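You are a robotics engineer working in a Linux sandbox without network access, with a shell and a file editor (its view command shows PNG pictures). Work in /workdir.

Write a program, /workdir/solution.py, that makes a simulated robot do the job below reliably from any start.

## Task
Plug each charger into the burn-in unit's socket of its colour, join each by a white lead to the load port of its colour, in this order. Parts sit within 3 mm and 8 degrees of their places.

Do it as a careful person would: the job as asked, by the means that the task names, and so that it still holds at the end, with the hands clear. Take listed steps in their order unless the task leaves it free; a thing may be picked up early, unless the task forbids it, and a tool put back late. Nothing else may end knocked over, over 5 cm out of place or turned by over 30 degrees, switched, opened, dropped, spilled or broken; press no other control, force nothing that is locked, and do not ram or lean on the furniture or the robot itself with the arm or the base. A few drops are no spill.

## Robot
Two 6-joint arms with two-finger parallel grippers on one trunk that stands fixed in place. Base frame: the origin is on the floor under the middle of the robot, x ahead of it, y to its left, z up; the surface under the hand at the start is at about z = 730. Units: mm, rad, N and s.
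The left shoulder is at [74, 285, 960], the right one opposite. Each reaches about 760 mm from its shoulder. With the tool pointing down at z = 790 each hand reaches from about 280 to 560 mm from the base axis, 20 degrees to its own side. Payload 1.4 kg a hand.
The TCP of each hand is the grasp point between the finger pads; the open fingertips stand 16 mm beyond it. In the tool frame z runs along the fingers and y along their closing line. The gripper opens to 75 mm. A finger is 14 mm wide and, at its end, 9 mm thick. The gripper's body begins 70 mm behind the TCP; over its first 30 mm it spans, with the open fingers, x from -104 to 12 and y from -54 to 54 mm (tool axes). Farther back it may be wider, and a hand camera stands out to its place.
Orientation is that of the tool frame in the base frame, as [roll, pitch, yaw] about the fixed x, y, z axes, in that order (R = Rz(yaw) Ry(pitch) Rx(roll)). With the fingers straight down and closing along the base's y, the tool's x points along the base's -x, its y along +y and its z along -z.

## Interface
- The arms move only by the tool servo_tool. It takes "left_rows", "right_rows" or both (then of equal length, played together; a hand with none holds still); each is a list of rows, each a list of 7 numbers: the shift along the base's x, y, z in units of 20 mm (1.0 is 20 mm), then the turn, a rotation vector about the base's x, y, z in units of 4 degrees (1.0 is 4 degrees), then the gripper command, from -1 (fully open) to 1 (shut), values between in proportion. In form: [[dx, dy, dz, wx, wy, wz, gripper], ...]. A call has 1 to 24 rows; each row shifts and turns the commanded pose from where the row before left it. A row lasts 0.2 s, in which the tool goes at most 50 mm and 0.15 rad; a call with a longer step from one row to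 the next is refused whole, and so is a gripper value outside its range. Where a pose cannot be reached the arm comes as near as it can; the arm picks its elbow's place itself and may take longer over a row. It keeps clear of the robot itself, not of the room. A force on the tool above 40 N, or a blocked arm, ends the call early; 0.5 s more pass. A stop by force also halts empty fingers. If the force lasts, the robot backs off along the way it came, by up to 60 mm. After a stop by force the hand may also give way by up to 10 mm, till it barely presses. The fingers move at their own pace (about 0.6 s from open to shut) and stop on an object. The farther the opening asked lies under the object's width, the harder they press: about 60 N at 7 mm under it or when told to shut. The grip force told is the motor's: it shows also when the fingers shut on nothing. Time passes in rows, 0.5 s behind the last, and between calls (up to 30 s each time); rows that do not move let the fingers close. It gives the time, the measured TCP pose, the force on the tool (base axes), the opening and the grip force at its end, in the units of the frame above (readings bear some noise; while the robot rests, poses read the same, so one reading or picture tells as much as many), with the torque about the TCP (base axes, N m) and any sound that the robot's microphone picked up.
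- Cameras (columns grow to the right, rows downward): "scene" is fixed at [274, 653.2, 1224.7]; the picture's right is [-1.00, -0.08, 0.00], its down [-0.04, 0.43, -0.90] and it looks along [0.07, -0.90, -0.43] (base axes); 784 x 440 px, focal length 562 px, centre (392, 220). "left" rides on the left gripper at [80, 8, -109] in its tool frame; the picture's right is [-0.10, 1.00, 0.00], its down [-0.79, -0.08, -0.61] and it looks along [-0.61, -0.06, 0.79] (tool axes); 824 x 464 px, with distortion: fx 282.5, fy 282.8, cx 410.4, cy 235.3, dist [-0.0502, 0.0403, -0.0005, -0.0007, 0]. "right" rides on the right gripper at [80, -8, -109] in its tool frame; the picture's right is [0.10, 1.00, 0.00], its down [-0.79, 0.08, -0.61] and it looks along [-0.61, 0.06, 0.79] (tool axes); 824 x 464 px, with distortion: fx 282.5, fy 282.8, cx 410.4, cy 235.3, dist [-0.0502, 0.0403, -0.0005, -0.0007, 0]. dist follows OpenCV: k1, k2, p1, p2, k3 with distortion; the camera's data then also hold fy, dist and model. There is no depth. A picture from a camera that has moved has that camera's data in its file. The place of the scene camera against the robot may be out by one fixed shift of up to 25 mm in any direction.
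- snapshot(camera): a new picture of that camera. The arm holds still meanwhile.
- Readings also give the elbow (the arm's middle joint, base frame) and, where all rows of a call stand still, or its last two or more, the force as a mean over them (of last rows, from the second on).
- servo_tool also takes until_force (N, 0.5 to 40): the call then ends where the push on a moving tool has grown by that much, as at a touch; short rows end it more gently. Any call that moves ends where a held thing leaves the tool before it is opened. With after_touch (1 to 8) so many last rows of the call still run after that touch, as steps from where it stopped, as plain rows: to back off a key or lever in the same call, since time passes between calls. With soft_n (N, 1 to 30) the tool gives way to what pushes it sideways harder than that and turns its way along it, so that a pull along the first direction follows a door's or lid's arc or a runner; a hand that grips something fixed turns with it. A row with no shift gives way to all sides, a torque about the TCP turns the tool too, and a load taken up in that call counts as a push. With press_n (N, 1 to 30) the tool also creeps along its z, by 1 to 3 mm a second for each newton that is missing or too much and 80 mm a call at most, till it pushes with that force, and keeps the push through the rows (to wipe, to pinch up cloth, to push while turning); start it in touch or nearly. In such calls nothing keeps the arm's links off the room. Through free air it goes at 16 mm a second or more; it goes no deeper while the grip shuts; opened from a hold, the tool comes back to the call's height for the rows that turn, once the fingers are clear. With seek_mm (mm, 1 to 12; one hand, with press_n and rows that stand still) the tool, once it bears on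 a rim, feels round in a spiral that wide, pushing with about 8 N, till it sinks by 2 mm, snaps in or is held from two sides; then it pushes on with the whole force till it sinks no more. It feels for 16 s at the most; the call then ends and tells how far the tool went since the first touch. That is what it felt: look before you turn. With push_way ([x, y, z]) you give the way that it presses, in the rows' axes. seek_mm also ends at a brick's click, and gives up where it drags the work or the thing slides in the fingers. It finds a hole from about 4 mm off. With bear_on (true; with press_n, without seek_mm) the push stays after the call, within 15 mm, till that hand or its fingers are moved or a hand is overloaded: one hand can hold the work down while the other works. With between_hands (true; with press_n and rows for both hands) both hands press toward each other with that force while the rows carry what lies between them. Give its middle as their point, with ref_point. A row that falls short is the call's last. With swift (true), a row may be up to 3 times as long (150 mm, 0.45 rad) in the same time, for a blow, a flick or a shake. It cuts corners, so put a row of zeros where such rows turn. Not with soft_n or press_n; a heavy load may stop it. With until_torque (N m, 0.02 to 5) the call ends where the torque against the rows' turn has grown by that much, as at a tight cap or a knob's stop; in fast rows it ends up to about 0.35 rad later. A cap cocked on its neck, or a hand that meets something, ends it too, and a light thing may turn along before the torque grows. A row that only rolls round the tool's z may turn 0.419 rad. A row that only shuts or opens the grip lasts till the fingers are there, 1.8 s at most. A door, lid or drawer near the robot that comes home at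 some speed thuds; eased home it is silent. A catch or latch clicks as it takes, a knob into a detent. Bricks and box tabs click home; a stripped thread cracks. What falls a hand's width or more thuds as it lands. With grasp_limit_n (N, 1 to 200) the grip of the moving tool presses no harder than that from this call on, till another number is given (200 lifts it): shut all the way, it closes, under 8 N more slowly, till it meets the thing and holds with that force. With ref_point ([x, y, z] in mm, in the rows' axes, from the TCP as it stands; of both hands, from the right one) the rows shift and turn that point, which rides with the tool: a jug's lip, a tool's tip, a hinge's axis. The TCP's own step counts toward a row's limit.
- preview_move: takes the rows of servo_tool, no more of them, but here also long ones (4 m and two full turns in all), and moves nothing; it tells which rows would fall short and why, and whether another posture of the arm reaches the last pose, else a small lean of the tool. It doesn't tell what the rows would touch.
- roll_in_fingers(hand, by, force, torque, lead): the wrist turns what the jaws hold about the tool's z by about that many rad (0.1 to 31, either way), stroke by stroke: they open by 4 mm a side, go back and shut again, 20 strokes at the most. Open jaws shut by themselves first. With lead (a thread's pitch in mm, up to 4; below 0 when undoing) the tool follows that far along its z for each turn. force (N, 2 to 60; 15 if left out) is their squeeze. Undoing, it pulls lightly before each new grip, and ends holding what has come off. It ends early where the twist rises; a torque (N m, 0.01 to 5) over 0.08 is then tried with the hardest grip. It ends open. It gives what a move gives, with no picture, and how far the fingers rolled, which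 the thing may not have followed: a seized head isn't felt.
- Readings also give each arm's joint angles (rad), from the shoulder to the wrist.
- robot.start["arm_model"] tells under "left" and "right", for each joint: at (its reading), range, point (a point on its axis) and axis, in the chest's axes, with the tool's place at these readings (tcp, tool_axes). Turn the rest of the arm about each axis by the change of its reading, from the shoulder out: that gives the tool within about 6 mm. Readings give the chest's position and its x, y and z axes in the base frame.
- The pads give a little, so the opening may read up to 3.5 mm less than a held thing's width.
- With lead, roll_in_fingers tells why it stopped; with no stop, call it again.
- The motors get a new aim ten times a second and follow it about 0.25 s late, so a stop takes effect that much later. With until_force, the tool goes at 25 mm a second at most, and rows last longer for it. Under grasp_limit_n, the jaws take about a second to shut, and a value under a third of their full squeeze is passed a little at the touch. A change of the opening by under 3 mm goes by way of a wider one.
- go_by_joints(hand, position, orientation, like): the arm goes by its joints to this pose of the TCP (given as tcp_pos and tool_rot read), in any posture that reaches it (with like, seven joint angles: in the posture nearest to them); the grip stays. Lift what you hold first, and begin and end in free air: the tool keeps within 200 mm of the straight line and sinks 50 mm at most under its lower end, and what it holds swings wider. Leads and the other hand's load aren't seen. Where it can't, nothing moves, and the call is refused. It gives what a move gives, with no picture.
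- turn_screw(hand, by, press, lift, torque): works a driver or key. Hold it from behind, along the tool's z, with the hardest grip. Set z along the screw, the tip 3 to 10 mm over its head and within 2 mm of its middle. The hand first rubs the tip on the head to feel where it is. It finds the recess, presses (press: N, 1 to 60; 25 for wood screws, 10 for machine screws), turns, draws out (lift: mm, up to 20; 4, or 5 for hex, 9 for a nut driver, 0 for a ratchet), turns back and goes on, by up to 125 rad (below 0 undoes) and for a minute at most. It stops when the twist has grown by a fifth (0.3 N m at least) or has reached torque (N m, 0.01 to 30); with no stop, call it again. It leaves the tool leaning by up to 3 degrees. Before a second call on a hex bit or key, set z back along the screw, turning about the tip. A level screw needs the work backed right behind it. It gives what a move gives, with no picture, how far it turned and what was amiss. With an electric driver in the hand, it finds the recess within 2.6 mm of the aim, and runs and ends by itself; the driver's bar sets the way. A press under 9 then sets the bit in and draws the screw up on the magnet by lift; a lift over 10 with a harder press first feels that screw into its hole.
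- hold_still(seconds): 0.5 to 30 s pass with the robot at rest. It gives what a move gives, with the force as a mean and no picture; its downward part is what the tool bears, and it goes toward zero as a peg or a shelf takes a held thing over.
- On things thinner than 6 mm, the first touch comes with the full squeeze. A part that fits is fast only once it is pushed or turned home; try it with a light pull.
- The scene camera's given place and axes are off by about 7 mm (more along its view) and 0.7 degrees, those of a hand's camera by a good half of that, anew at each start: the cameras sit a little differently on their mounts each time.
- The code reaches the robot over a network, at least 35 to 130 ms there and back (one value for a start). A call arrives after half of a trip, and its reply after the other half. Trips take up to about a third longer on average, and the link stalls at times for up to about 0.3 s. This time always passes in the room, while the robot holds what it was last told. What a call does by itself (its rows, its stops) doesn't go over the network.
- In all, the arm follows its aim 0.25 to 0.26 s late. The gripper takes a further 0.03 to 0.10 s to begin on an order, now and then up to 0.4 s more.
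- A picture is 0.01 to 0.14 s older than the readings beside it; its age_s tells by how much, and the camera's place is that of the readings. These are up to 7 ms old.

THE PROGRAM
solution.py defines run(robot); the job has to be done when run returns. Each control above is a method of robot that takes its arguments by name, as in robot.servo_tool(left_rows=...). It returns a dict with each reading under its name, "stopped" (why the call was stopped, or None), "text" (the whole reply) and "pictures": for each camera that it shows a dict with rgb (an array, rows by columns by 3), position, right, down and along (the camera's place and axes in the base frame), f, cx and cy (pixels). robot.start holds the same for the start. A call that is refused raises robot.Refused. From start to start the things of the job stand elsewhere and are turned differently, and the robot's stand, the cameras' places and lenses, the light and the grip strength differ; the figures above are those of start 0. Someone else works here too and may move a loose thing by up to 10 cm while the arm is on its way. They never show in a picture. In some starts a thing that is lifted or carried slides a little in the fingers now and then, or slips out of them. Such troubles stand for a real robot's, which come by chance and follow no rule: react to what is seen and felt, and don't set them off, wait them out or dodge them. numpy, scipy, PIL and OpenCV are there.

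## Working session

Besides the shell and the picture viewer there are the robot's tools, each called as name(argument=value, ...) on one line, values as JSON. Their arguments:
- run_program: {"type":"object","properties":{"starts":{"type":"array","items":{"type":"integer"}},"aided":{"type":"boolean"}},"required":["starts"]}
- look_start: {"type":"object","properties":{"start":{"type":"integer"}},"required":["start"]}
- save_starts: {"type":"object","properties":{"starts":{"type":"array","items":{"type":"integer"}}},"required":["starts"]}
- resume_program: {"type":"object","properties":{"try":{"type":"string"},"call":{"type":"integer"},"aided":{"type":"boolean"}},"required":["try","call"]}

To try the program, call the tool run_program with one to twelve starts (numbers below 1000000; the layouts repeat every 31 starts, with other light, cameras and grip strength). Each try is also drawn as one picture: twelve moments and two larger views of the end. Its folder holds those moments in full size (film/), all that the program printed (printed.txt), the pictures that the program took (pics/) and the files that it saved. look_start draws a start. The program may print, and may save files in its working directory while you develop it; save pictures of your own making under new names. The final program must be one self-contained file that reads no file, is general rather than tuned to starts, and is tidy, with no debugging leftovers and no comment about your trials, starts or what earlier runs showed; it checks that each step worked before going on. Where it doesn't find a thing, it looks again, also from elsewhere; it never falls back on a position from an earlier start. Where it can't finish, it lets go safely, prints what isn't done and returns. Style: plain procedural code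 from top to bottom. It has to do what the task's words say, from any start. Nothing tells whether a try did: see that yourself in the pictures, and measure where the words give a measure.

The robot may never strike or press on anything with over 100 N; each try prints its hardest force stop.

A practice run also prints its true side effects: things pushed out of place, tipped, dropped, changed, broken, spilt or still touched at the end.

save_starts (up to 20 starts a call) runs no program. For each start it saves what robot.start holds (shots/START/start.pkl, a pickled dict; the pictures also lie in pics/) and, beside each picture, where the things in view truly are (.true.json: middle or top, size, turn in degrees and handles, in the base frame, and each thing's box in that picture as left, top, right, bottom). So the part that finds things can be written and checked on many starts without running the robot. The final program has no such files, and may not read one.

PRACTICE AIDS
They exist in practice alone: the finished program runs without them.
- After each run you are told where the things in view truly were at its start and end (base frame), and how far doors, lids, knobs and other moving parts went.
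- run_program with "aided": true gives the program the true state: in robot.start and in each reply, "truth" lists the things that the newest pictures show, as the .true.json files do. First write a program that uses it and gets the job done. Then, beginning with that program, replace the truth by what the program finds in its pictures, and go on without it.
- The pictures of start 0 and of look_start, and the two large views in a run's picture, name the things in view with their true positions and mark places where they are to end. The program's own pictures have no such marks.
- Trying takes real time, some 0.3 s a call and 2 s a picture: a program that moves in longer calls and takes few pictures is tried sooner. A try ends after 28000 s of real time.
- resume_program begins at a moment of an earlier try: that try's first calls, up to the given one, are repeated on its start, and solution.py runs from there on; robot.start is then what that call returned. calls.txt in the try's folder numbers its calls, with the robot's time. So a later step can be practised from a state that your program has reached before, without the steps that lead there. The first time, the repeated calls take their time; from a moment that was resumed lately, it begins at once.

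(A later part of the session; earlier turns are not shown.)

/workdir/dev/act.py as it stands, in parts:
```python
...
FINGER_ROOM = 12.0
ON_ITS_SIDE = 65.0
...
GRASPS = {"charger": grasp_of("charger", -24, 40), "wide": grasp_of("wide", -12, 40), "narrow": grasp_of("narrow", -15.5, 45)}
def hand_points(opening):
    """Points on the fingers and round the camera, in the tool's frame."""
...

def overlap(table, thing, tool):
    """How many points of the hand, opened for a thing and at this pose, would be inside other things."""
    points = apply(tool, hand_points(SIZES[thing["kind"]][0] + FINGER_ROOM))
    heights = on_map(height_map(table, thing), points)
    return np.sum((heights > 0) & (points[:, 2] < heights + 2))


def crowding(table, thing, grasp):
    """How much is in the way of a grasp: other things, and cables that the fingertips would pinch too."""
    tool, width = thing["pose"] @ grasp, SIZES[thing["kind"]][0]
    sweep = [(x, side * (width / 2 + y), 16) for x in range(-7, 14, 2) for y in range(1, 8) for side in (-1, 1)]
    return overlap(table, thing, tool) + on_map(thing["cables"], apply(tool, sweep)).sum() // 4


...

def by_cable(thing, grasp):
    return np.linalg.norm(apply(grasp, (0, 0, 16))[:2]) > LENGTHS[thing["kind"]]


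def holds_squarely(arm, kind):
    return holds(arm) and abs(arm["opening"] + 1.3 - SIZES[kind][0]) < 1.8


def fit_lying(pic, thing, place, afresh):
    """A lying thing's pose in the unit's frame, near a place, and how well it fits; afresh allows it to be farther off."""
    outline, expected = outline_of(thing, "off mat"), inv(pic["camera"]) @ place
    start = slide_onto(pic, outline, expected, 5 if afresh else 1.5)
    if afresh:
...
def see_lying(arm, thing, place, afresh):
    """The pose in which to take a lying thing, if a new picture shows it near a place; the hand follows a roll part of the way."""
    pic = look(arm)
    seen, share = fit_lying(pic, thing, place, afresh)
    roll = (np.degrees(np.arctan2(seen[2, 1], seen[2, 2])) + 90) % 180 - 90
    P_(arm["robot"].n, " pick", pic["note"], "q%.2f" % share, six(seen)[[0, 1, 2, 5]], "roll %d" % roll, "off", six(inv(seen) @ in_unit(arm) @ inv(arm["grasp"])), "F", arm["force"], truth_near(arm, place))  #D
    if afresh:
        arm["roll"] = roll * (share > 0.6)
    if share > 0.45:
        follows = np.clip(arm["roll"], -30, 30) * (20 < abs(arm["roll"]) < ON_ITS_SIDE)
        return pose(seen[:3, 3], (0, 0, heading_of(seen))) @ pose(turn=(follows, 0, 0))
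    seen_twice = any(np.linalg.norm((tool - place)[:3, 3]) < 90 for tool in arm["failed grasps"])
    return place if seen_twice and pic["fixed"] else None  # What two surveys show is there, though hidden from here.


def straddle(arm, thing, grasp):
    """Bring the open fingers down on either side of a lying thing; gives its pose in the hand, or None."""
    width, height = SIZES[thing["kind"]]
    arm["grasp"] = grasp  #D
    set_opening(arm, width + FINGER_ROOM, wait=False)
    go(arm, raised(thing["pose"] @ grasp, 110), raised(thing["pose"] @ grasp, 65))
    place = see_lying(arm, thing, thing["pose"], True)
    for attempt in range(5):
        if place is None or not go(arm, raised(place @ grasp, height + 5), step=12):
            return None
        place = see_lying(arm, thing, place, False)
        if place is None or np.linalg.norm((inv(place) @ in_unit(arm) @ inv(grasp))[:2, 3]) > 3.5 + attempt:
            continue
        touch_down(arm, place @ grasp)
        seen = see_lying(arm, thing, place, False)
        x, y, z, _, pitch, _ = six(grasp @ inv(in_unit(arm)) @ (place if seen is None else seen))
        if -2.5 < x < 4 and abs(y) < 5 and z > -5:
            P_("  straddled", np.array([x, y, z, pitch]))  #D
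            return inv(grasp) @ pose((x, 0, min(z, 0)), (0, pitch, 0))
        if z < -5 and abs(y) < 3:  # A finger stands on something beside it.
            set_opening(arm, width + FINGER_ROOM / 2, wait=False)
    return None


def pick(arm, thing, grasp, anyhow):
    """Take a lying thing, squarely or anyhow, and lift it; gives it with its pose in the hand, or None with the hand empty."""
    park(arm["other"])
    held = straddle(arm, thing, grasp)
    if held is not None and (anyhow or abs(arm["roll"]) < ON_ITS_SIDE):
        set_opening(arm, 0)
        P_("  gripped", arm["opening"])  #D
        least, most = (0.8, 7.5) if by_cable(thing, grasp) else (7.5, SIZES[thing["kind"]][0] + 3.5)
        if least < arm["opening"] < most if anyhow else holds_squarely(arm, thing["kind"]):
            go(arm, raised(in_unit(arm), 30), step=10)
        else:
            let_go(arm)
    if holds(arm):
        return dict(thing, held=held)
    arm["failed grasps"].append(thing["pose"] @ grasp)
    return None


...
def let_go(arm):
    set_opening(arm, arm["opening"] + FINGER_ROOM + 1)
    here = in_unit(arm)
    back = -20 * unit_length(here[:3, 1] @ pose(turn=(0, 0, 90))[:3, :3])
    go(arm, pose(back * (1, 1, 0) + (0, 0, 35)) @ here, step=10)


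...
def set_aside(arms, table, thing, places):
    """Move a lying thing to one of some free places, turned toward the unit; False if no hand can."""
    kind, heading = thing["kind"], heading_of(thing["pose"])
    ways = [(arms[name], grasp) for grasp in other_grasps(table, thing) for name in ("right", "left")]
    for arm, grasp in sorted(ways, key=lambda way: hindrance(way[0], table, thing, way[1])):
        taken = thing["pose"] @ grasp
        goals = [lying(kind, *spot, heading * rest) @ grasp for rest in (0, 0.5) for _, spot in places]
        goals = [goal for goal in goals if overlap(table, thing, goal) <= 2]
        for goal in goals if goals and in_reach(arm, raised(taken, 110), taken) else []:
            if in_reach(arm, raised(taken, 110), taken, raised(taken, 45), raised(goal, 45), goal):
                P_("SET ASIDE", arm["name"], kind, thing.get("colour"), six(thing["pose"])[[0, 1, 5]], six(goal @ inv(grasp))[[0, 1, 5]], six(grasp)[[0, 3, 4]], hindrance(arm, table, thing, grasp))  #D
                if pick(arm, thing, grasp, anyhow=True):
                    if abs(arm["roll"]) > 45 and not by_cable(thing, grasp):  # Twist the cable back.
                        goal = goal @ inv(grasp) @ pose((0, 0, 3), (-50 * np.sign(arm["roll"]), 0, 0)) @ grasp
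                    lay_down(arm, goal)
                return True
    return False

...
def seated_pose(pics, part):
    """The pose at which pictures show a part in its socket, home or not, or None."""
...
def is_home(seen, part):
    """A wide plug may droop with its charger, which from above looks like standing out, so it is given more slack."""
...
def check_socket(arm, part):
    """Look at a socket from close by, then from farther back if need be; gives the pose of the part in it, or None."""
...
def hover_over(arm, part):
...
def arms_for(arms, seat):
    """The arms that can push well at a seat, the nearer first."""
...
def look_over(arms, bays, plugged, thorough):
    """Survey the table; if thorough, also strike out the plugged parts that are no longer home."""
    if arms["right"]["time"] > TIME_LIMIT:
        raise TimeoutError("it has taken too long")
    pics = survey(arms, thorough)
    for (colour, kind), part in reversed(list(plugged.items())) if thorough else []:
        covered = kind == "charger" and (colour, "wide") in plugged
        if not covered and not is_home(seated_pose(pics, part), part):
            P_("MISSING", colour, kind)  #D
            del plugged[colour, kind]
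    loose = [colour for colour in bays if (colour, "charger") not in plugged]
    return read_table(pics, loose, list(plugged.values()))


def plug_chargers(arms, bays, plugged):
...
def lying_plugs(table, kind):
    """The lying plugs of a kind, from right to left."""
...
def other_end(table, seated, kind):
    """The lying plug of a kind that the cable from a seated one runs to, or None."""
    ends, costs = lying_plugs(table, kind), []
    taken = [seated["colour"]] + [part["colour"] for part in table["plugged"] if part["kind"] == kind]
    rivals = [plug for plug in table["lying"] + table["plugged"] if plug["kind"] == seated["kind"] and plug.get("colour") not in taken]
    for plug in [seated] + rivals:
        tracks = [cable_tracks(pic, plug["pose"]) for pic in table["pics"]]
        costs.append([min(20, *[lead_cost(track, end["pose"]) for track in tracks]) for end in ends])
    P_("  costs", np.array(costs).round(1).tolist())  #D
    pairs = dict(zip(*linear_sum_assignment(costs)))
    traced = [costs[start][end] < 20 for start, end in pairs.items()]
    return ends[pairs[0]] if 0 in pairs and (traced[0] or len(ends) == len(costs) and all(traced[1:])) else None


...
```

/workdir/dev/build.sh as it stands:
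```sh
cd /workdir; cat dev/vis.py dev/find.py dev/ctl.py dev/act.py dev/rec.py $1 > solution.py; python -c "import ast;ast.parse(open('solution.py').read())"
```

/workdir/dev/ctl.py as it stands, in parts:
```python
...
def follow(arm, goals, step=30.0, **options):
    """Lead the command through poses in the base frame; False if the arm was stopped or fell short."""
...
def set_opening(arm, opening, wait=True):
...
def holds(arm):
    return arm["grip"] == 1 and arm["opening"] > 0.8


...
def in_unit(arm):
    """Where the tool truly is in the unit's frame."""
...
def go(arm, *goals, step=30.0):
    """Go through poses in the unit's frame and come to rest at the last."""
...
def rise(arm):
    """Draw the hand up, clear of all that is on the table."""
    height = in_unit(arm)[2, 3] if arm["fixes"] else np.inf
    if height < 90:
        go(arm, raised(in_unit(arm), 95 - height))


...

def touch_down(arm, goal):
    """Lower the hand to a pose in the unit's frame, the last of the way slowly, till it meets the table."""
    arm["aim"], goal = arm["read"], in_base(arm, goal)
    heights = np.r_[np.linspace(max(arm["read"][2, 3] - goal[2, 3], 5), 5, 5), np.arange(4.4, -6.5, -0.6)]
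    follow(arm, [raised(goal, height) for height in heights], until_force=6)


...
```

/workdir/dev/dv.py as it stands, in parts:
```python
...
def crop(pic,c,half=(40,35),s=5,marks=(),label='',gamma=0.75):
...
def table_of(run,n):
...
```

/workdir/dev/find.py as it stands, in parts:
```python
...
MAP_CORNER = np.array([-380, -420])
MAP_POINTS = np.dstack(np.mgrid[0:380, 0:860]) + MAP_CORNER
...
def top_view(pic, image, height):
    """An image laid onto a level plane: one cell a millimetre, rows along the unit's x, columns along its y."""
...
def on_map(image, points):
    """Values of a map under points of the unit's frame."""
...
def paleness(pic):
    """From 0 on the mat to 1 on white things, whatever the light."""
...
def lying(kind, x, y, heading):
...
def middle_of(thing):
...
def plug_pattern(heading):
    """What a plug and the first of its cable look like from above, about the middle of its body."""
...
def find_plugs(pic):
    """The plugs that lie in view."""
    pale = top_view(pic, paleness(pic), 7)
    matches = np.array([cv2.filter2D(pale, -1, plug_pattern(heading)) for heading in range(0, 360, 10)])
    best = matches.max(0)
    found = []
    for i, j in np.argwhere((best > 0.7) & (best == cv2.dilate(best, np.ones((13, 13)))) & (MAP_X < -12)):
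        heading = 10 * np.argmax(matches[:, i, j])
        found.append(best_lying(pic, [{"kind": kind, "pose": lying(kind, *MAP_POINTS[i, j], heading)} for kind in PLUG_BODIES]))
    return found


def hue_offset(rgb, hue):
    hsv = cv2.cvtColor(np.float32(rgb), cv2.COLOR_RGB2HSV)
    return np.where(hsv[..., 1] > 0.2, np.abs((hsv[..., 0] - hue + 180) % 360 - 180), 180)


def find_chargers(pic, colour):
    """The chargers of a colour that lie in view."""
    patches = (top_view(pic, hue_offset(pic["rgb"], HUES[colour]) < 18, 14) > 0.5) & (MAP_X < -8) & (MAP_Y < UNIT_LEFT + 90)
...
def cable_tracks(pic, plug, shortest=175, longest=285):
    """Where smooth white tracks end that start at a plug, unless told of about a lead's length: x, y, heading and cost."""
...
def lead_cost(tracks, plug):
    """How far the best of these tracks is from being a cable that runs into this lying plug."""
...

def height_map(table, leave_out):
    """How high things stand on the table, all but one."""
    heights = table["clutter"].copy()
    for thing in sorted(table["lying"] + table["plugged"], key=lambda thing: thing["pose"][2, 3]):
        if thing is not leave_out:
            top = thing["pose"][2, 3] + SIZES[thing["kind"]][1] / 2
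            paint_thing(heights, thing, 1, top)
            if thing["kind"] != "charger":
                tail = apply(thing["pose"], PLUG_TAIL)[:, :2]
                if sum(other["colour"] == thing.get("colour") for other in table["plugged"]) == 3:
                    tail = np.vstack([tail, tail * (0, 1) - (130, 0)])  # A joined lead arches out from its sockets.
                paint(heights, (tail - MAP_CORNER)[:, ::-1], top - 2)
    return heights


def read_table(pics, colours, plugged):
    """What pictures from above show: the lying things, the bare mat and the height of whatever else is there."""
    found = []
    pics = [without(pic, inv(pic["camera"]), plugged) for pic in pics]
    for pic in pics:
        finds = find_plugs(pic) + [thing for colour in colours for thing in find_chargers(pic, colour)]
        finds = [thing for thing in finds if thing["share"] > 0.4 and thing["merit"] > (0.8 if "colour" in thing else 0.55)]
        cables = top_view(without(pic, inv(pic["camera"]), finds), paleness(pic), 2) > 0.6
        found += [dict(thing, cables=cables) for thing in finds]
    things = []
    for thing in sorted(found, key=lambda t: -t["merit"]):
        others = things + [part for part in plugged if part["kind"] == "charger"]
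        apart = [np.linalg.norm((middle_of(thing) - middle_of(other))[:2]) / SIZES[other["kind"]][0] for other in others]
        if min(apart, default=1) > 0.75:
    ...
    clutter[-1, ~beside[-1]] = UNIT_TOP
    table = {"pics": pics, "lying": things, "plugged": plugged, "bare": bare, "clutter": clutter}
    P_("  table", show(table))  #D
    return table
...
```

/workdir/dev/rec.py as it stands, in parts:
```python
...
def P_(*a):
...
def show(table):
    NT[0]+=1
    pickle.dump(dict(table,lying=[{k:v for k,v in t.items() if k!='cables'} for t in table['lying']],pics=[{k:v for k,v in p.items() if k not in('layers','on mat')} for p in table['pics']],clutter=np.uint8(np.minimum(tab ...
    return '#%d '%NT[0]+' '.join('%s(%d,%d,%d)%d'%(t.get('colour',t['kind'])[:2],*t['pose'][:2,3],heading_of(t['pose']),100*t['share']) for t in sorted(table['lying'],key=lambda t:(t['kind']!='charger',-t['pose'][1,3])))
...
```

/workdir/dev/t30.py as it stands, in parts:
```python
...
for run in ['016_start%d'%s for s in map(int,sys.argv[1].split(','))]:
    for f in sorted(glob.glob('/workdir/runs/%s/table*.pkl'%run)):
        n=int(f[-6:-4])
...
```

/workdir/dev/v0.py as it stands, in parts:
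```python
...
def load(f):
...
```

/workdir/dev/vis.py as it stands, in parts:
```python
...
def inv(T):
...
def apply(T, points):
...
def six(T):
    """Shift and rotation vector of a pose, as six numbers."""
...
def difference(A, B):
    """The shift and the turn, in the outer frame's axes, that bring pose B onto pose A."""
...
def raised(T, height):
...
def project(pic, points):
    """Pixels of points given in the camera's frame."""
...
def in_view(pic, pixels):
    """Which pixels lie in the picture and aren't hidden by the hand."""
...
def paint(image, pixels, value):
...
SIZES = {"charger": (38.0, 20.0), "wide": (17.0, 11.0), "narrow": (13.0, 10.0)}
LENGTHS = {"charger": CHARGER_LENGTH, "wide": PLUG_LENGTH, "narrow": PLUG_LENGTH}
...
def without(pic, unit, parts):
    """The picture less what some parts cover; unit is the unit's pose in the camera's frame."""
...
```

```bash
cd /workdir; cat dev/dv.py; cat dev/ev.py
```

```text
import sys,json,pickle,glob
sys.path.insert(0,'/workdir/dev')
exec(open('/workdir/dev/vis.py').read()); exec(open('/workdir/dev/find.py').read()); exec(open('/workdir/dev/ctl.py').read()); exec(open('/workdir/dev/act.py').read()); P_=print
from montage import montage
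np.set_printoptions(precision=2, suppress=True, linewidth=200)
def load(f):
    d=json.load(open(f[:-4]+'.json')); d['rgb']=cv2.imread(f)[:,:,::-1].copy()
    for k in ('position','right','down','along'): d[k]=np.array(d[k],float)
    add_layers(d); return d
def overlay(pic,items,s=6,pad=14,size=None,gamma=0.8):
    P=[project(pic,apply(T,X)) for T,X in items]
    A=np.vstack(P); A=A[in_picture(pic,A,0)]
    lo=np.maximum(A.min(0)-pad,0).astype(int); hi=(A.max(0)+pad).astype(int)
    im=pic['rgb'][lo[1]:hi[1],lo[0]:hi[0],::-1]
    if size: s=min(size[0]/im.shape[1],size[1]/im.shape[0])
    im=cv2.resize((255*(im/255.)**gamma).astype('u1'),None,fx=s,fy=s,interpolation=cv2.INTER_CUBIC)
    for k,p in enumerate(P):
        for u in p: cv2.circle(im,tuple((((u-lo+0.5)*s-0.5)*16).astype(int).tolist()),16,[(0,0,255),(255,255,0),(0,255,0),(255,0,255)][k%4],-1,cv2.LINE_AA,4)
    return im[::-1,::-1].copy()
import os
def pics_of(run):
    """call number -> picture file"""
    calls=[int(l.split()[0]) for l in open('/workdir/runs/%s/calls.txt'%run) if 'snapshot' in l]
    fs=sorted((f for f in os.listdir('/workdir/runs/%s/pics'%run) if f.endswith('.png') and not f.startswith('000_')),key=lambda f:int(f.split('_')[0]))
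    return {c:'/workdir/runs/%s/pics/%s'%(run,f) for c,f in zip(calls[-len(fs):],fs)}
def crop(pic,c,half=(40,35),s=5,marks=(),label='',gamma=0.75):
    c=np.round(c).astype(int); lo=c-half
    M=np.float32([[s,0,(0.5-lo[0])*s-0.5],[0,s,(0.5-lo[1])*s-0.5]])
    im=cv2.warpAffine((255*(pic['rgb'][:,:,::-1]/255.)**gamma).astype('u1'),M,(2*half[0]*s,2*half[1]*s),flags=cv2.INTER_CUBIC)
    for k,p in enumerate(marks):
        for u in p: cv2.circle(im,tuple((((u-lo+0.5)*s-0.5)*16).astype(int).tolist()),18,[(0,0,255),(255,255,0),(0,255,0),(255,0,255)][k%4],-1,cv2.LINE_AA,4)
    im=im[::-1,::-1].copy(); cv2.putText(im,label,(4,14),0,0.5,(0,255,255),1); return im
def table_of(run,n):
    T=pickle.load(open('/workdir/runs/%s/table%02d.pkl'%(run,n),'rb'))
    for p in T['pics']:
        c=p['clear']; add_layers(p); p['clear']=c
    T['clutter']=np.float32(T['clutter'])
    return T
import sys,re
def summarize(run,lo=0,hi=99999):
    cur=None; out=[]; n=0
    for l in open('/workdir/runs/%s/out.txt'%run):
        l=l.rstrip(); m=re.match(r'(\d+) ',l)
        if m: n=int(m.group(1))
        if not lo<=n<=hi: continue
        if l.startswith(('PLUG IN','SET ASIDE')):
            l=re.sub(r'\s+',' ',l); l=re.sub(r'\.\d+','',l).replace('overlap','ov').replace('attempt','at').replace('None ','').replace('PLUG IN','P').replace('SET ASIDE','  S')
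            out.append('%d %s :'%(n,l))
        elif not out: continue
        elif ' pick U' in l:
            u=float(re.search(r'U([\d.]+)',l).group(1)); q=float(re.search(r' q([\d.]+)',l).group(1)); out[-1]+='u' if u<0.46 else ('x' if q<0.46 else '.')
        elif 'gripped' in l: out[-1]+=' G%s'%l.split()[1]
        elif 'in hand' in l:
            v=re.search(r'-> \[(.*?)\]',l).group(1).split(); out[-1]+=' H%s(%s,%s,%s)'%(re.search(r' q([\d.]+)',l).group(1)[1:],v[0],v[2],v[4])
        elif '  tip U' in l:
            v=re.search(r'\[(.*?)\]',l).group(1).split(); out[-1]+=' %d'%round(float(v[0]))+('s' if 'snap' in l and float(v[0])>-1 else '')+('u' if float(re.search(r'U([\d.]+)',l).group(1))<0.46 else '')
        elif 'passed its limit' in l: out[-1]+=' !%sN@%d'%(re.search(r'limit at (\d+)',l).group(1),n)
        elif 'STOP' in l and 'changed by as much' not in l: out[-1]+=' STOP@%d'%n
        elif 'seated?' in l and len(out[-1])<200: out[-1]+=' S'+re.search(r' q([\d.]+)',l).group(1)[1:]
        elif l.startswith(('MISSING','END','Trace','STATE')): out.append(l)
    return out
if __name__=='__main__':
    for r in sys.argv[1:]:
        a=r.split(':'); print('==',r); print('\n'.join(summarize(a[0],*map(int,a[1:]))))
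```

```bash
cd /workdir; cat > dev/t53.py <<'EOF'
import sys
exec(open('/workdir/dev/dv.py').read())
run=sys.argv[1]; c=np.array(eval(sys.argv[3]),float); ims=[]
for n in map(int,sys.argv[2].split(',')):
    T=table_of(run,n)
    for p in T['pics']:
        u=project(p,apply(inv(p['camera']),c))
        if not in_view(p,u[None])[0] or np.linalg.norm(c-p['camera'][:3,3])>400: continue
        fs=[t for t in find_plugs(p) if np.linalg.norm(t['pose'][:2,3]-c[:2])<50]
        pale=top_view(p,paleness(p),7)
        best=np.array([cv2.filter2D(pale,-1,plug_pattern(h)) for h in range(0,360,10)]).max(0)
        near=np.linalg.norm(MAP_POINTS-c[:2],axis=2)<30
        print(n,p['camera'][:3,3],'match %.2f'%best[near].max(),[(t['kind'],six(t['pose'])[[0,1,5]].round(),round(t['share'],2),round(t['merit'],2)) for t in fs])
        ims.append(crop(p,u,(60,50),3,label='#%d'%n))
while len(ims)%4: ims.append(0*ims[0])
cv2.imwrite('/workdir/dev/m.png',np.vstack([np.hstack(ims[i:i+4]) for i in range(0,len(ims),4)]))
EOF
python dev/t53.py 019_start19 1,2,4,5,11 "(-120,-268,5)"
```

```text
1 [-359.7  -109.45  249.67] match 0.96 [('narrow', array([-114., -259.,    2.]), np.float64(0.57), np.float64(0.57))]
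2 [-360.75 -110.28  248.59] match 0.87 [('narrow', array([-113., -269.,  -43.]), np.float64(0.41), np.float64(0.41))]
4 [-331.55   -6.3   214.56] match 0.71 [('narrow', array([-114., -276.,  -33.]), np.float64(0.46), np.float64(0.46))]
4 [-357.18 -113.44  248.17] match 0.86 [('narrow', array([-115., -267.,  -42.]), np.float64(0.42), np.float64(0.42))]
4 [-336.21 -226.32  218.81] match 0.82 [('narrow', array([-114., -266.,  -60.]), np.float64(0.28), np.float64(0.28))]
5 [-331.59   -6.42  214.52] match 0.70 [('narrow', array([-115., -275.,  -33.]), np.float64(0.5), np.float64(0.5))]
5 [-356.99 -113.67  248.03] match 0.86 [('narrow', array([-113., -268.,  -40.]), np.float64(0.42), np.float64(0.42))]
5 [-337.86 -225.33  218.48] match 0.85 [('narrow', array([-114., -267.,  -60.]), np.float64(0.37), np.float64(0.37))]
11 [-330.14   -6.56  215.32] match 0.72 [('narrow', array([-114., -275.,  -33.]), np.float64(0.56), np.float64(0.56))]
11 [-359.18 -111.76  247.07] match 0.88 [('narrow', array([-116., -266.,  -42.]), np.float64(0.45), np.float64(0.45))]
11 [-339.95 -225.57  219.96] match 0.84 [('narrow', array([-116., -267.,  -63.]), np.float64(0.35), np.float64(0.35))]
```

View /workdir/dev/m.png

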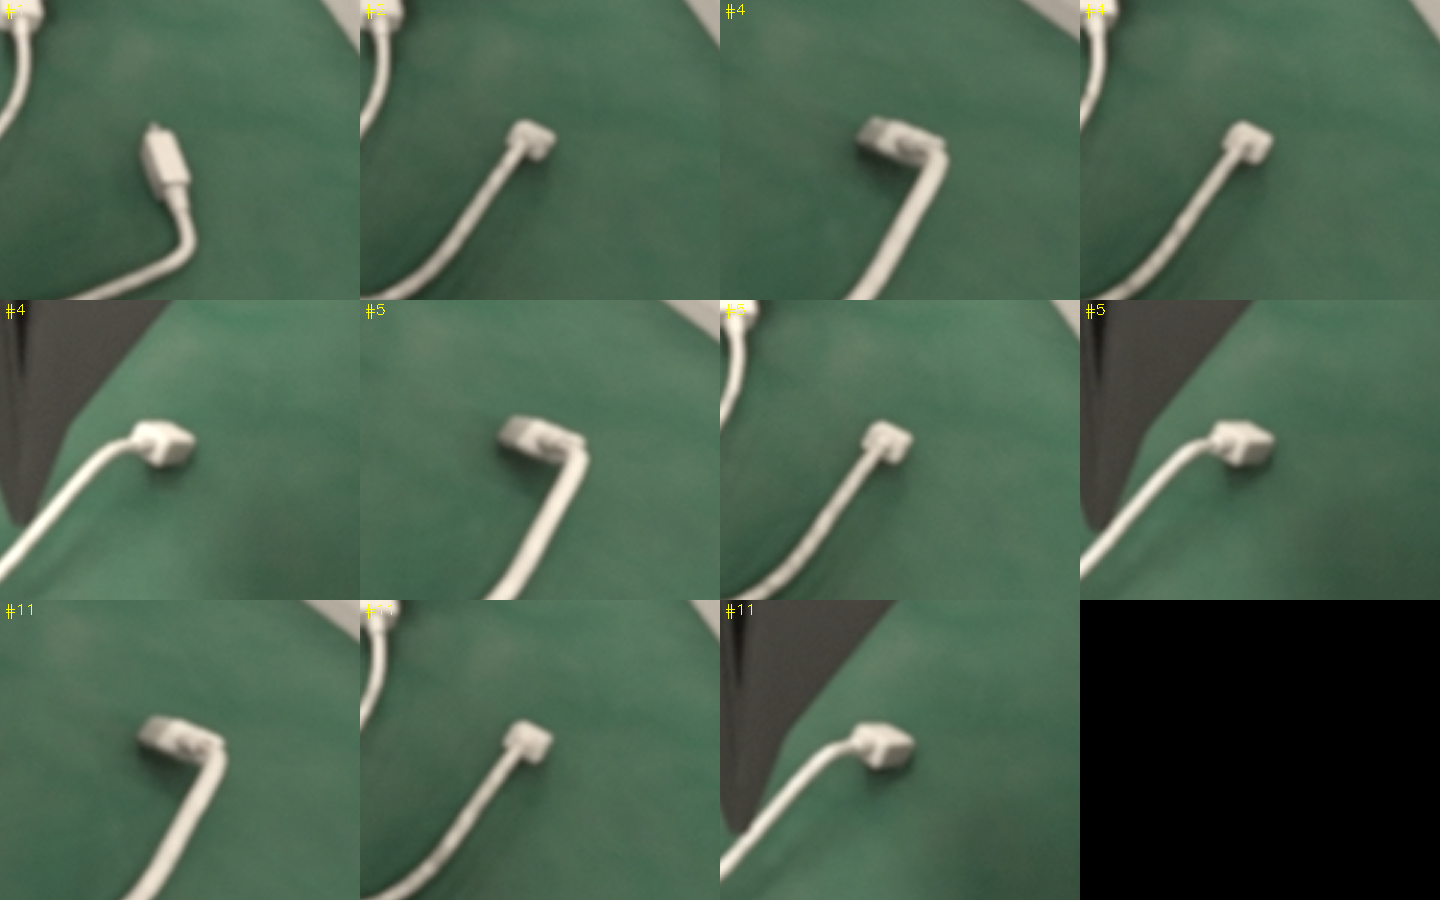

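```bash
cd /workdir; cp dev/act.py dev/old/act21a.py; cp dev/find.py dev/old/find21a.py; cp dev/ctl.py dev/old/ctl21a.py
python - <<'EOF'
import re
def sub(f,a,b):
    s=open(f).read(); assert s.count(a)==1,(f,a,s.count(a)); open(f,'w').write(s.replace(a,b))
A,C,F='dev/act.py','dev/ctl.py','dev/find.py'
# openings
sub(A,'''def overlap(table, thing, tool):
    """How many points of the hand, opened for a thing and at this pose, would be inside other things."""
    points = apply(tool, hand_points(SIZES[thing["kind"]][0] + FINGER_ROOM))
''','''def by_cable(thing, grasp):
    return np.linalg.norm(apply(grasp, (0, 0, 16))[:2]) > LENGTHS[thing["kind"]]


def width_at(thing, grasp):
    return 6.0 if by_cable(thing, grasp) else SIZES[thing["kind"]][0]


def overlap(table, thing, place, grasp):
    """How many points of the open hand would be inside other things, at a grasp of a thing in this place."""
    points = apply(place @ grasp, hand_points(width_at(thing, grasp) + FINGER_ROOM))
''')
sub(A,'''    tool, width = thing["pose"] @ grasp, SIZES[thing["kind"]][0]
    sweep = [(x, side * (width / 2 + y), 16) for x in range(-7, 14, 2) for y in range(1, 8) for side in (-1, 1)]
    return overlap(table, thing, tool) + on_map(thing["cables"], apply(tool, sweep)).sum() // 4
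''','''    sweep = [(x, side * (width_at(thing, grasp) / 2 + y), 16) for x in range(-7, 14, 2) for y in range(1, 8) for side in (-1, 1)]
    return overlap(table, thing, thing["pose"], grasp) + on_map(thing["cables"], apply(thing["pose"] @ grasp, sweep)).sum() // 4
''')
sub(A,'''def by_cable(thing, grasp):
    return np.linalg.norm(apply(grasp, (0, 0, 16))[:2]) > LENGTHS[thing["kind"]]


def holds_squarely''','''def holds_squarely''')
sub(A,'''        follows = np.clip(arm["roll"], -30, 30) * (20 < abs(arm["roll"]) < ON_ITS_SIDE)
''','''        follows = np.sign(arm["roll"]) * np.clip(abs(arm["roll"]) - 15, 0, 30) * (abs(arm["roll"]) < ON_ITS_SIDE)
''')
sub(A,'''    width, height = SIZES[thing["kind"]]
    arm["grasp"]''','''    width, height = width_at(thing, grasp), SIZES[thing["kind"]][1]
    arm["grasp"]''')
sub(A,'''np.linalg.norm((inv(place) @ in_unit(arm) @ inv(grasp))[:2, 3]) > 3.5 + attempt:''','''np.linalg.norm(difference(in_unit(arm), place @ grasp)[:2]) > 3.5 + attempt:''')
sub(A,'''        if -2.5 < x < 4 and abs(y) < 5 and z > -5:
            P_("  straddled", np.array([x, y, z, pitch]))  #D
''','''        if -2.5 < x < 4 and abs(y) < 5 and z > -5 - 6 * abs(place[2, 1]):  # A rolled hand stands on its lower finger.
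            P_("  straddled", np.array([x, y, z, pitch]))  #D
            if by_cable(thing, grasp):  # A cable lies flat, so the fingertips have to be right down.
                follow(arm, [raised(arm["aim"], min(z, 0) - 1)] * 3)
''')
sub(A,'''        least, most = (0.8, 7.5) if''','''        least, most = (0, 7.5) if''')
sub(A,'''        if least < arm["opening"] < most if anyhow else''','''        if holds(arm) and least < arm["opening"] < most if anyhow else''')
sub(C,'''arm["opening"] > 0.8''','''arm["opening"] > 0.35''')
sub(A,'''    set_opening(arm, arm["opening"] + FINGER_ROOM + 1)
''','''    set_opening(arm, max(arm["opening"], 14) + FINGER_ROOM + 1)
''')
sub(A,'''        touch_down(arm, goal)
        let_go(arm)
''','''        touch_down(arm, goal)
    let_go(arm)
''')
sub(A,'''        goals = [lying(kind, *spot, heading * rest) @ grasp for rest in (0, 0.5) for _, spot in places]
        goals = [goal for goal in goals if overlap(table, thing, goal) <= 2]
''','''        goals = [lying(kind, *spot, heading * rest) for rest in (0, 0.5) for _, spot in places]
        goals = [goal @ grasp for goal in goals if overlap(table, thing, goal, grasp) <= 2]
''')
sub(C,'''    """Draw the hand up, clear of all that is on the table."""
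    height = in_unit(arm)[2, 3] if arm["fixes"] else np.inf
    if height < 90:
        go(arm, raised(in_unit(arm), 95 - height))
''','''    """Draw the hand up, clear of all that is on the table, opening it on the way so that it takes nothing along."""
    for height, opening in ((50, arm["opening"]), (95, 60)):
        if arm["fixes"] and in_unit(arm)[2, 3] < height - 5:
            set_opening(arm, max(opening, 2), wait=False)
            go(arm, raised(in_unit(arm), height - in_unit(arm)[2, 3]))
''')
# close look before striking out
sub(A,'''        if not covered and not is_home(seated_pose(pics, part), part):
            P_("MISSING", colour, kind)  #D
            del plugged[colour, kind]
''','''        if not covered and not is_home(seated_pose(pics, part), part):
            arm = arms_for(arms, part["pose"])[0]
            hover_over(arm, part)
            if not is_home(check_socket(arm, part), part):
                P_("MISSING", colour, kind)  #D
                del plugged[colour, kind]
''')
EOF
python - <<'EOF'
import pickle,glob,collections
c=collections.Counter()
for f in glob.glob('/workdir/runs/020_*/log.pkl'):
    s,L=pickle.load(open(f,'rb'))
    for n,k,r in L:
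        for h in('left','right'):
            w=r.get(h+'_grip_width')
            if w is not None and w<2.5: c[round(w,1)]+=1
print(sorted(c.items()))
EOF
```

```text
[(0.0, 962), (0.1, 359), (0.2, 94), (0.3, 11), (0.4, 4), (0.5, 2), (0.7, 4), (0.8, 6), (0.9, 5), (1.2, 1), (1.6, 4), (1.7, 1)]
```

```bash
cd /workdir
python - <<'EOF'
def sub(f,a,b):
    s=open(f).read(); assert s.count(a)==1,(f,a,s.count(a)); open(f,'w').write(s.replace(a,b))
A,C,F='dev/act.py','dev/ctl.py','dev/find.py'
sub(C,'''arm["opening"] > 0.35''','''arm["opening"] > 0.45''')
sub(C,'''    for height, opening in ((50, arm["opening"]), (95, 60)):
        if arm["fixes"] and in_unit(arm)[2, 3] < height - 5:
            set_opening(arm, max(opening, 2), wait=False)
            go(arm, raised(in_unit(arm), height - in_unit(arm)[2, 3]))
''','''    if arm["fixes"] and in_unit(arm)[2, 3] < 40:
        go(arm, raised(in_unit(arm), 50 - in_unit(arm)[2, 3]))
    if arm["fixes"] and in_unit(arm)[2, 3] < 90:
        set_opening(arm, 60, wait=False)
        go(arm, raised(in_unit(arm), 95 - in_unit(arm)[2, 3]))
''')
sub(F,'''                if sum(other["colour"] == thing.get("colour") for other in table["plugged"]) == 3:
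                    tail = np.vstack([tail, tail * (0, 1) - (130, 0)])  # A joined lead arches out from its sockets.
                paint(heights, (tail - MAP_CORNER)[:, ::-1], top - 2)
''','''                in_bay = sum(other["colour"] == thing.get("colour") for other in table["plugged"])
                if in_bay:  # From a socket the cable stands out in the air, all the way if both ends are in.
                    tail = np.vstack([tail, tail * (0, 1) - (130, 0) if in_bay == 3 else tail - (30, 0)])
                paint(heights, (tail - MAP_CORNER)[:, ::-1], top - 2)
''')
sub(F,'''    found = []
    pics = [without(pic, inv(pic["camera"]), plugged) for pic in pics]
    for pic in pics:
        finds = find_plugs(pic) + [thing for colour in colours for thing in find_chargers(pic, colour)]
        finds = [thing for thing in finds if thing["share"] > 0.4 and thing["merit"] > (0.8 if "colour" in thing else 0.55)]
        cables = top_view(without(pic, inv(pic["camera"]), finds), paleness(pic), 2) > 0.6
        found += [dict(thing, cables=cables) for thing in finds]
    things = []
    for thing in sorted(found, key=lambda t: -t["merit"]):
        others = things + [part for part in plugged if part["kind"] == "charger"]
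        apart = [np.linalg.norm((middle_of(thing) - middle_of(other))[:2]) / SIZES[other["kind"]][0] for other in others]
        if min(apart, default=1) > 0.75:
            things.append(thing)
''','''    found = []
    pics = [without(pic, inv(pic["camera"]), plugged) for pic in pics]
    for pic in pics:
        finds = find_plugs(pic) + [thing for colour in colours for thing in find_chargers(pic, colour)]
        cables = top_view(without(pic, inv(pic["camera"]), filter(is_sure, finds)), paleness(pic), 2) > 0.6
        found += [dict(thing, cables=cables) for thing in finds]
    things, doubtful = [], []
    for thing in sorted(found, key=lambda thing: -thing["merit"] - is_sure(thing)):
        others = things + doubtful + [part for part in plugged if part["kind"] == "charger"]
        apart = [np.linalg.norm((middle_of(thing) - middle_of(other))[:2]) / SIZES[other["kind"]][0] for other in others]
        if min(apart, default=1) > 0.75 and (is_sure(thing) or thing["kind"] != "charger" and thing["merit"] > 0.3):
            (things if is_sure(thing) else doubtful).append(thing)
''')
sub(F,'''def read_table(''','''def is_sure(thing):
    return thing["share"] > 0.4 and thing["merit"] > (0.8 if thing["kind"] == "charger" else 0.55)


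def read_table(''')
sub(F,'''"lying": things, "plugged"''','''"lying": things, "doubtful": doubtful, "plugged"''')
sub(A,'''    return ends[pairs[0]] if 0 in pairs and (traced[0] or len(ends) == len(costs) and all(traced[1:])) else None
''','''    if 0 in pairs and (traced[0] or len(ends) == len(costs) and all(traced[1:])):
        return ends[pairs[0]]
    tracks = [cable_tracks(pic, seated["pose"]) for pic in table["pics"]]
    for plug in lying_plugs(table, seated["kind"]) + table["doubtful"]:  # A tipped plug is easily mistaken.
        P_("  doubtful", six(plug["pose"])[[0, 1, 5]], "%.2f" % plug["merit"], "%.1f" % min(lead_cost(track, plug["pose"]) for track in tracks))  #D
        if min(lead_cost(track, plug["pose"]) for track in tracks) < 9:
            plug["kind"] = kind
            return plug
    return None
''')
s=open('dev/rec.py').read()
s=s.replace("pickle.dump(dict(table,lying=","pickle.dump(dict(table,doubtful=[{k:v for k,v in t.items() if k!='cables'} for t in table['doubtful']],lying=")
open('dev/rec.py','w').write(s)
EOF
cat > dev/t54.py <<'EOF'
import sys,re
exec(open('/workdir/dev/dv.py').read())
show=lambda t:''
for a in sys.argv[1:]:
    run,ns=a.split(':')
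    for n in map(int,ns.split(',')):
        T=table_of(run,n); P_=lambda *a:None
        T2=read_table(T['pics'],[],T['plugged']); P_=print
        print(run,n,'sure',len(T2['lying']),'doubtful',[(six(t['pose'])[[0,1,5]].round().tolist(),round(float(t['merit']),2)) for t in T2['doubtful']])
        for p in T['plugged']:
            if p['kind']!='charger' and sum(q['colour']==p['colour'] for q in T['plugged'])==2:
                e=other_end(T2,p,'wide' if p['kind']=='narrow' else 'narrow'); print('   ->',p['colour'],p['kind'],e and (e['kind'],six(e['pose'])[[0,1,5]].round()))
EOF
OMP_NUM_THREADS=1 python dev/t54.py 019_start19:2,4,5 020_start34:19,20,21 020_start13:8,10,12 | cut -c1-250
```

```text
019_start19 2 sure 8 doubtful [([-271.0, 317.0, -90.0], 0.44), ([-113.0, -269.0, -43.0], 0.41), ([-220.0, 316.0, -90.0], 0.4), ([-49.0, 387.0, 33.0], 0.38)]
  costs [[13.0, 20.0, 20.0, 20.0], [4.5, 20.0, 20.0, 20.0], [20.0, 20.0, 2.8, 20.0], [20.0, 2.7, 20.0, 20.0], [20.0, 20.0, 20.0, 4.0]]
  doubtful [-161.93 -117.3   -17.11] 0.96 26.2
  doubtful [-138.54   -4.45  -15.8 ] 0.92 82.1
  doubtful [-155.24  132.87    3.68] 0.93 139.3
  doubtful [-111.63  228.69  -36.77] 0.84 206.4
  doubtful [-271.42  316.81  -89.67] 0.44 243.7
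  doubtful [-113.05 -269.08  -43.16] 0.41 3.8
   -> pink wide ('narrow', array([-113., -269.,  -43.]))
  costs [[20.0, 20.0, 20.0, 20.0], [3.1, 20.0, 20.0, 20.0], [20.0, 20.0, 20.0, 4.2], [20.0, 20.0, 4.1, 20.0], [20.0, 2.6, 20.0, 20.0], [20.0, 20.0, 20.0, 20.0]]
  doubtful [-174.05 -153.81  -17.92] 0.92 46.6
  doubtful [-150.27  -45.81  -16.23] 0.83 96.6
  doubtful [-150.54   94.58    2.68] 0.84 157.6
  doubtful [-135.41  193.79  -36.91] 0.89 225.8
  doubtful [-271.42  316.81  -89.67] 0.44 285.0
  doubtful [-113.05 -269.08  -43.16] 0.41 53.0
  doubtful [-220.01  316.12  -89.57] 0.40 284.8
  doubtful [-49.21 387.18  32.68] 0.38 298.9
   -> purple narrow None
  costs [[20.0, 20.0, 20.0, 20.0], [3.1, 20.0, 20.0, 20.0], [20.0, 20.0, 20.0, 4.2], [20.0, 20.0, 4.1, 20.0], [20.0, 2.6, 20.0, 20.0], [20.0, 20.0, 20.0, 20.0]]
  doubtful [-174.05 -153.81  -17.92] 0.92 233.5
  doubtful [-150.27  -45.81  -16.23] 0.83 178.9
  doubtful [-150.54   94.58    2.68] 0.84 120.2
  doubtful [-135.41  193.79  -36.91] 0.89 65.0
  doubtful [-271.42  316.81  -89.67] 0.44 81.4
  doubtful [-113.05 -269.08  -43.16] 0.41 278.4
  doubtful [-220.01  316.12  -89.57] 0.40 73.3
  doubtful [-49.21 387.18  32.68] 0.38 94.3
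   -> yellow narrow None
019_start19 4 sure 8 doubtful [([-114.0, -276.0, -33.0], 0.46), ([-269.0, 318.0, -89.0], 0.43), ([-115.0, -267.0, -42.0], 0.42), ([-217.0, 317.0, -89.0], 0.36), ([-217.0, 306.0, -90.0], 0.34), ([-271.0, 302.0, -90.0], 0.31)]
  costs [[13.5, 20.0, 20.0, 20.0], [20.0, 20.0, 2.4, 20.0], [20.0, 2.3, 20.0, 20.0], [2.9, 20.0, 20.0, 20.0], [20.0, 20.0, 20.0, 3.0]]
  doubtful [-161.74 -116.34  -17.31] 0.95 24.8
  doubtful [-138.91   -1.77  -15.81] 0.96 81.8
  doubtful [-154.5   133.14    2.88] 0.96 139.5
  doubtful [-110.9   228.61  -37.12] 0.78 205.0
  doubtful [-114.18 -275.53  -32.72] 0.46 3.5
   -> pink wide ('narrow', array([-114., -276.,  -33.]))
019_start19 5 sure 8 doubtful [([-115.0, -275.0, -33.0], 0.5), ([-269.0, 316.0, -90.0], 0.43), ([-218.0, 316.0, -90.0], 0.39), ([-114.0, -267.0, -60.0], 0.37), ([-221.0, 303.0, -90.0], 0.36), ([-30.0, 398.0, 33.0], 0.33)]
  costs [[13.0, 20.0, 20.0, 20.0], [20.0, 20.0, 2.4, 20.0], [20.0, 2.4, 20.0, 20.0], [2.5, 20.0, 20.0, 20.0], [20.0, 20.0, 20.0, 3.3]]
  doubtful [-162.35 -115.71  -17.6 ] 0.92 25.4
  doubtful [-138.76   -3.62  -15.24] 0.92 81.1
  doubtful [-155.01  132.94    3.12] 0.96 139.4
  doubtful [-111.17  228.57  -36.18] 0.82 205.2
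  doubtful [-114.56 -274.83  -33.3 ] 0.50 3.5
   -> pink wide ('narrow', array([-115., -275.,  -33.]))
020_start34 19 sure 1 doubtful [([-270.0, 313.0, -90.0], 0.38), ([-221.0, 314.0, -90.0], 0.37), ([-61.0, 408.0, 88.0], 0.35), ([-44.0, 393.0, 35.0], 0.34)]
  costs [[9.1]]
   -> yellow narrow ('wide', array([-142.,  255.,   78.]))
020_start34 20 sure 1 doubtful [([-222.0, 313.0, -90.0], 0.42), ([-272.0, 313.0, -89.0], 0.42), ([-270.0, 427.0, 90.0], 0.36), ([-60.0, 365.0, -73.0], 0.36), ([-61.0, 410.0, 88.0], 0.31)]
  costs [[], []]
  doubtful [-100.31  222.88   18.93] 0.69 11.9
  doubtful [-221.93  312.69  -90.23] 0.42 98.7
  doubtful [-271.8   312.66  -89.48] 0.42 114.4
  doubtful [-270.29  426.97   90.26] 0.36 119.9
  doubtful [-60.2  364.79 -73.39] 0.36 114.6
  doubtful [-60.81 410.3   87.9 ] 0.31 99.8
   -> yellow narrow None
020_start34 21 sure 1 doubtful [([-273.0, 302.0, -90.0], 0.42), ([-272.0, 312.0, -89.0], 0.42), ([-222.0, 302.0, -90.0], 0.41), ([-222.0, 312.0, -90.0], 0.39), ([-47.0, 388.0, 33.0], 0.36), ([-63.0, 408.0, 88.0], 0.35), ([-270.0, 420.0, 90.0], 0.35),
  costs [[4.3]]
   -> yellow narrow ('wide', array([-102.,  218.,   18.]))
020_start13 8 sure 9 doubtful [([-277.0, 312.0, -90.0], 0.4), ([-60.0, 369.0, -84.0], 0.36), ([-275.0, 376.0, 91.0], 0.34)]
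  costs [[3.1, 20.0, 20.0, 20.0, 20.0], [20.0, 20.0, 16.1, 20.0, 20.0], [20.0, 2.6, 20.0, 20.0, 20.0], [20.0, 20.0, 20.0, 2.4, 20.0], [20.0, 20.0, 20.0, 20.0, 20.0]]
   -> pink wide ('narrow', array([-146., -284.,  -59.]))
020_start13 10 sure 7 doubtful [([-278.0, 313.0, -90.0], 0.39)]
  costs [[2.2, 20.0, 20.0, 20.0], [20.0, 20.0, 2.9, 20.0], [20.0, 16.4, 20.0, 20.0], [20.0, 20.0, 16.7, 20.0]]
   -> purple narrow ('wide', array([-50., -59.,  30.]))
020_start13 12 sure 6 doubtful [([-277.0, 312.0, -89.0], 0.4), ([-61.0, 372.0, -74.0], 0.39)]
```

```bash
cd /workdir; sed -i 's/if min(lead_cost(track, plug\["pose"\]) for track in tracks) < 9:/if min(lead_cost(track, plug["pose"]) for track in tracks) < 13:/' dev/act.py
cat > dev/t55.py <<'EOF'
import sys,re
exec(open('/workdir/dev/dv.py').read())
new=height_map
src=open('/workdir/dev/old/find21a.py').read(); i=src.index('def height_map'); j=src.index('def read_table')
exec(src[i:j].replace('def height_map','def old'))
for d in sorted(glob.glob('/workdir/runs/020_*')):
    for f in sorted(glob.glob(d+'/table*.pkl')):
        T=pickle.load(open(f,'rb')); T['clutter']=np.float32(T['clutter'])
        half=[p for p in T['plugged'] if p['kind']!='charger' and sum(q['colour']==p['colour'] for q in T['plugged'])==2]
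        if not half: continue
        for t in T['lying']:
            if t['kind']=='charger': continue
            r=[]
            for height_map in (old,new): r.append(int(overlap(T,t,t['pose'],GRASPS[t['kind']])))
            if r[0]!=r[1]: print(d[-7:],f[-6:-4],half[0]['kind'],int(half[0]['pose'][1,3]),t['kind'],six(t['pose'])[[0,1,5]].round(),r)
EOF
OMP_NUM_THREADS=1 python dev/t55.py
```

```text
start19 20 wide 208 narrow [-69. 199.   7.] [4, 16]
start19 21 wide 208 narrow [-61. 196.   6.] [13, 26]
```

```bash
cd /workdir; bash dev/build.sh && for f in vis find ctl act; do cp dev/$f.py dev/old/${f}21.py; done; python -m pyflakes solution.py 2>&1 | head; head -5 runs/020_start13/calls.txt | cut -c1-300; df -h /workdir | tail -1; du -sh runs
```

```text
python3.13: No module named pyflakes
1 2.9 s servo_tool
2 3.0 s snapshot
3 9.5 s servo_tool
4 12.3 s servo_tool
5 12.3 s snapshot
/dev/vda        252G  8.5G   73G  11% /
6.8G	runs
```

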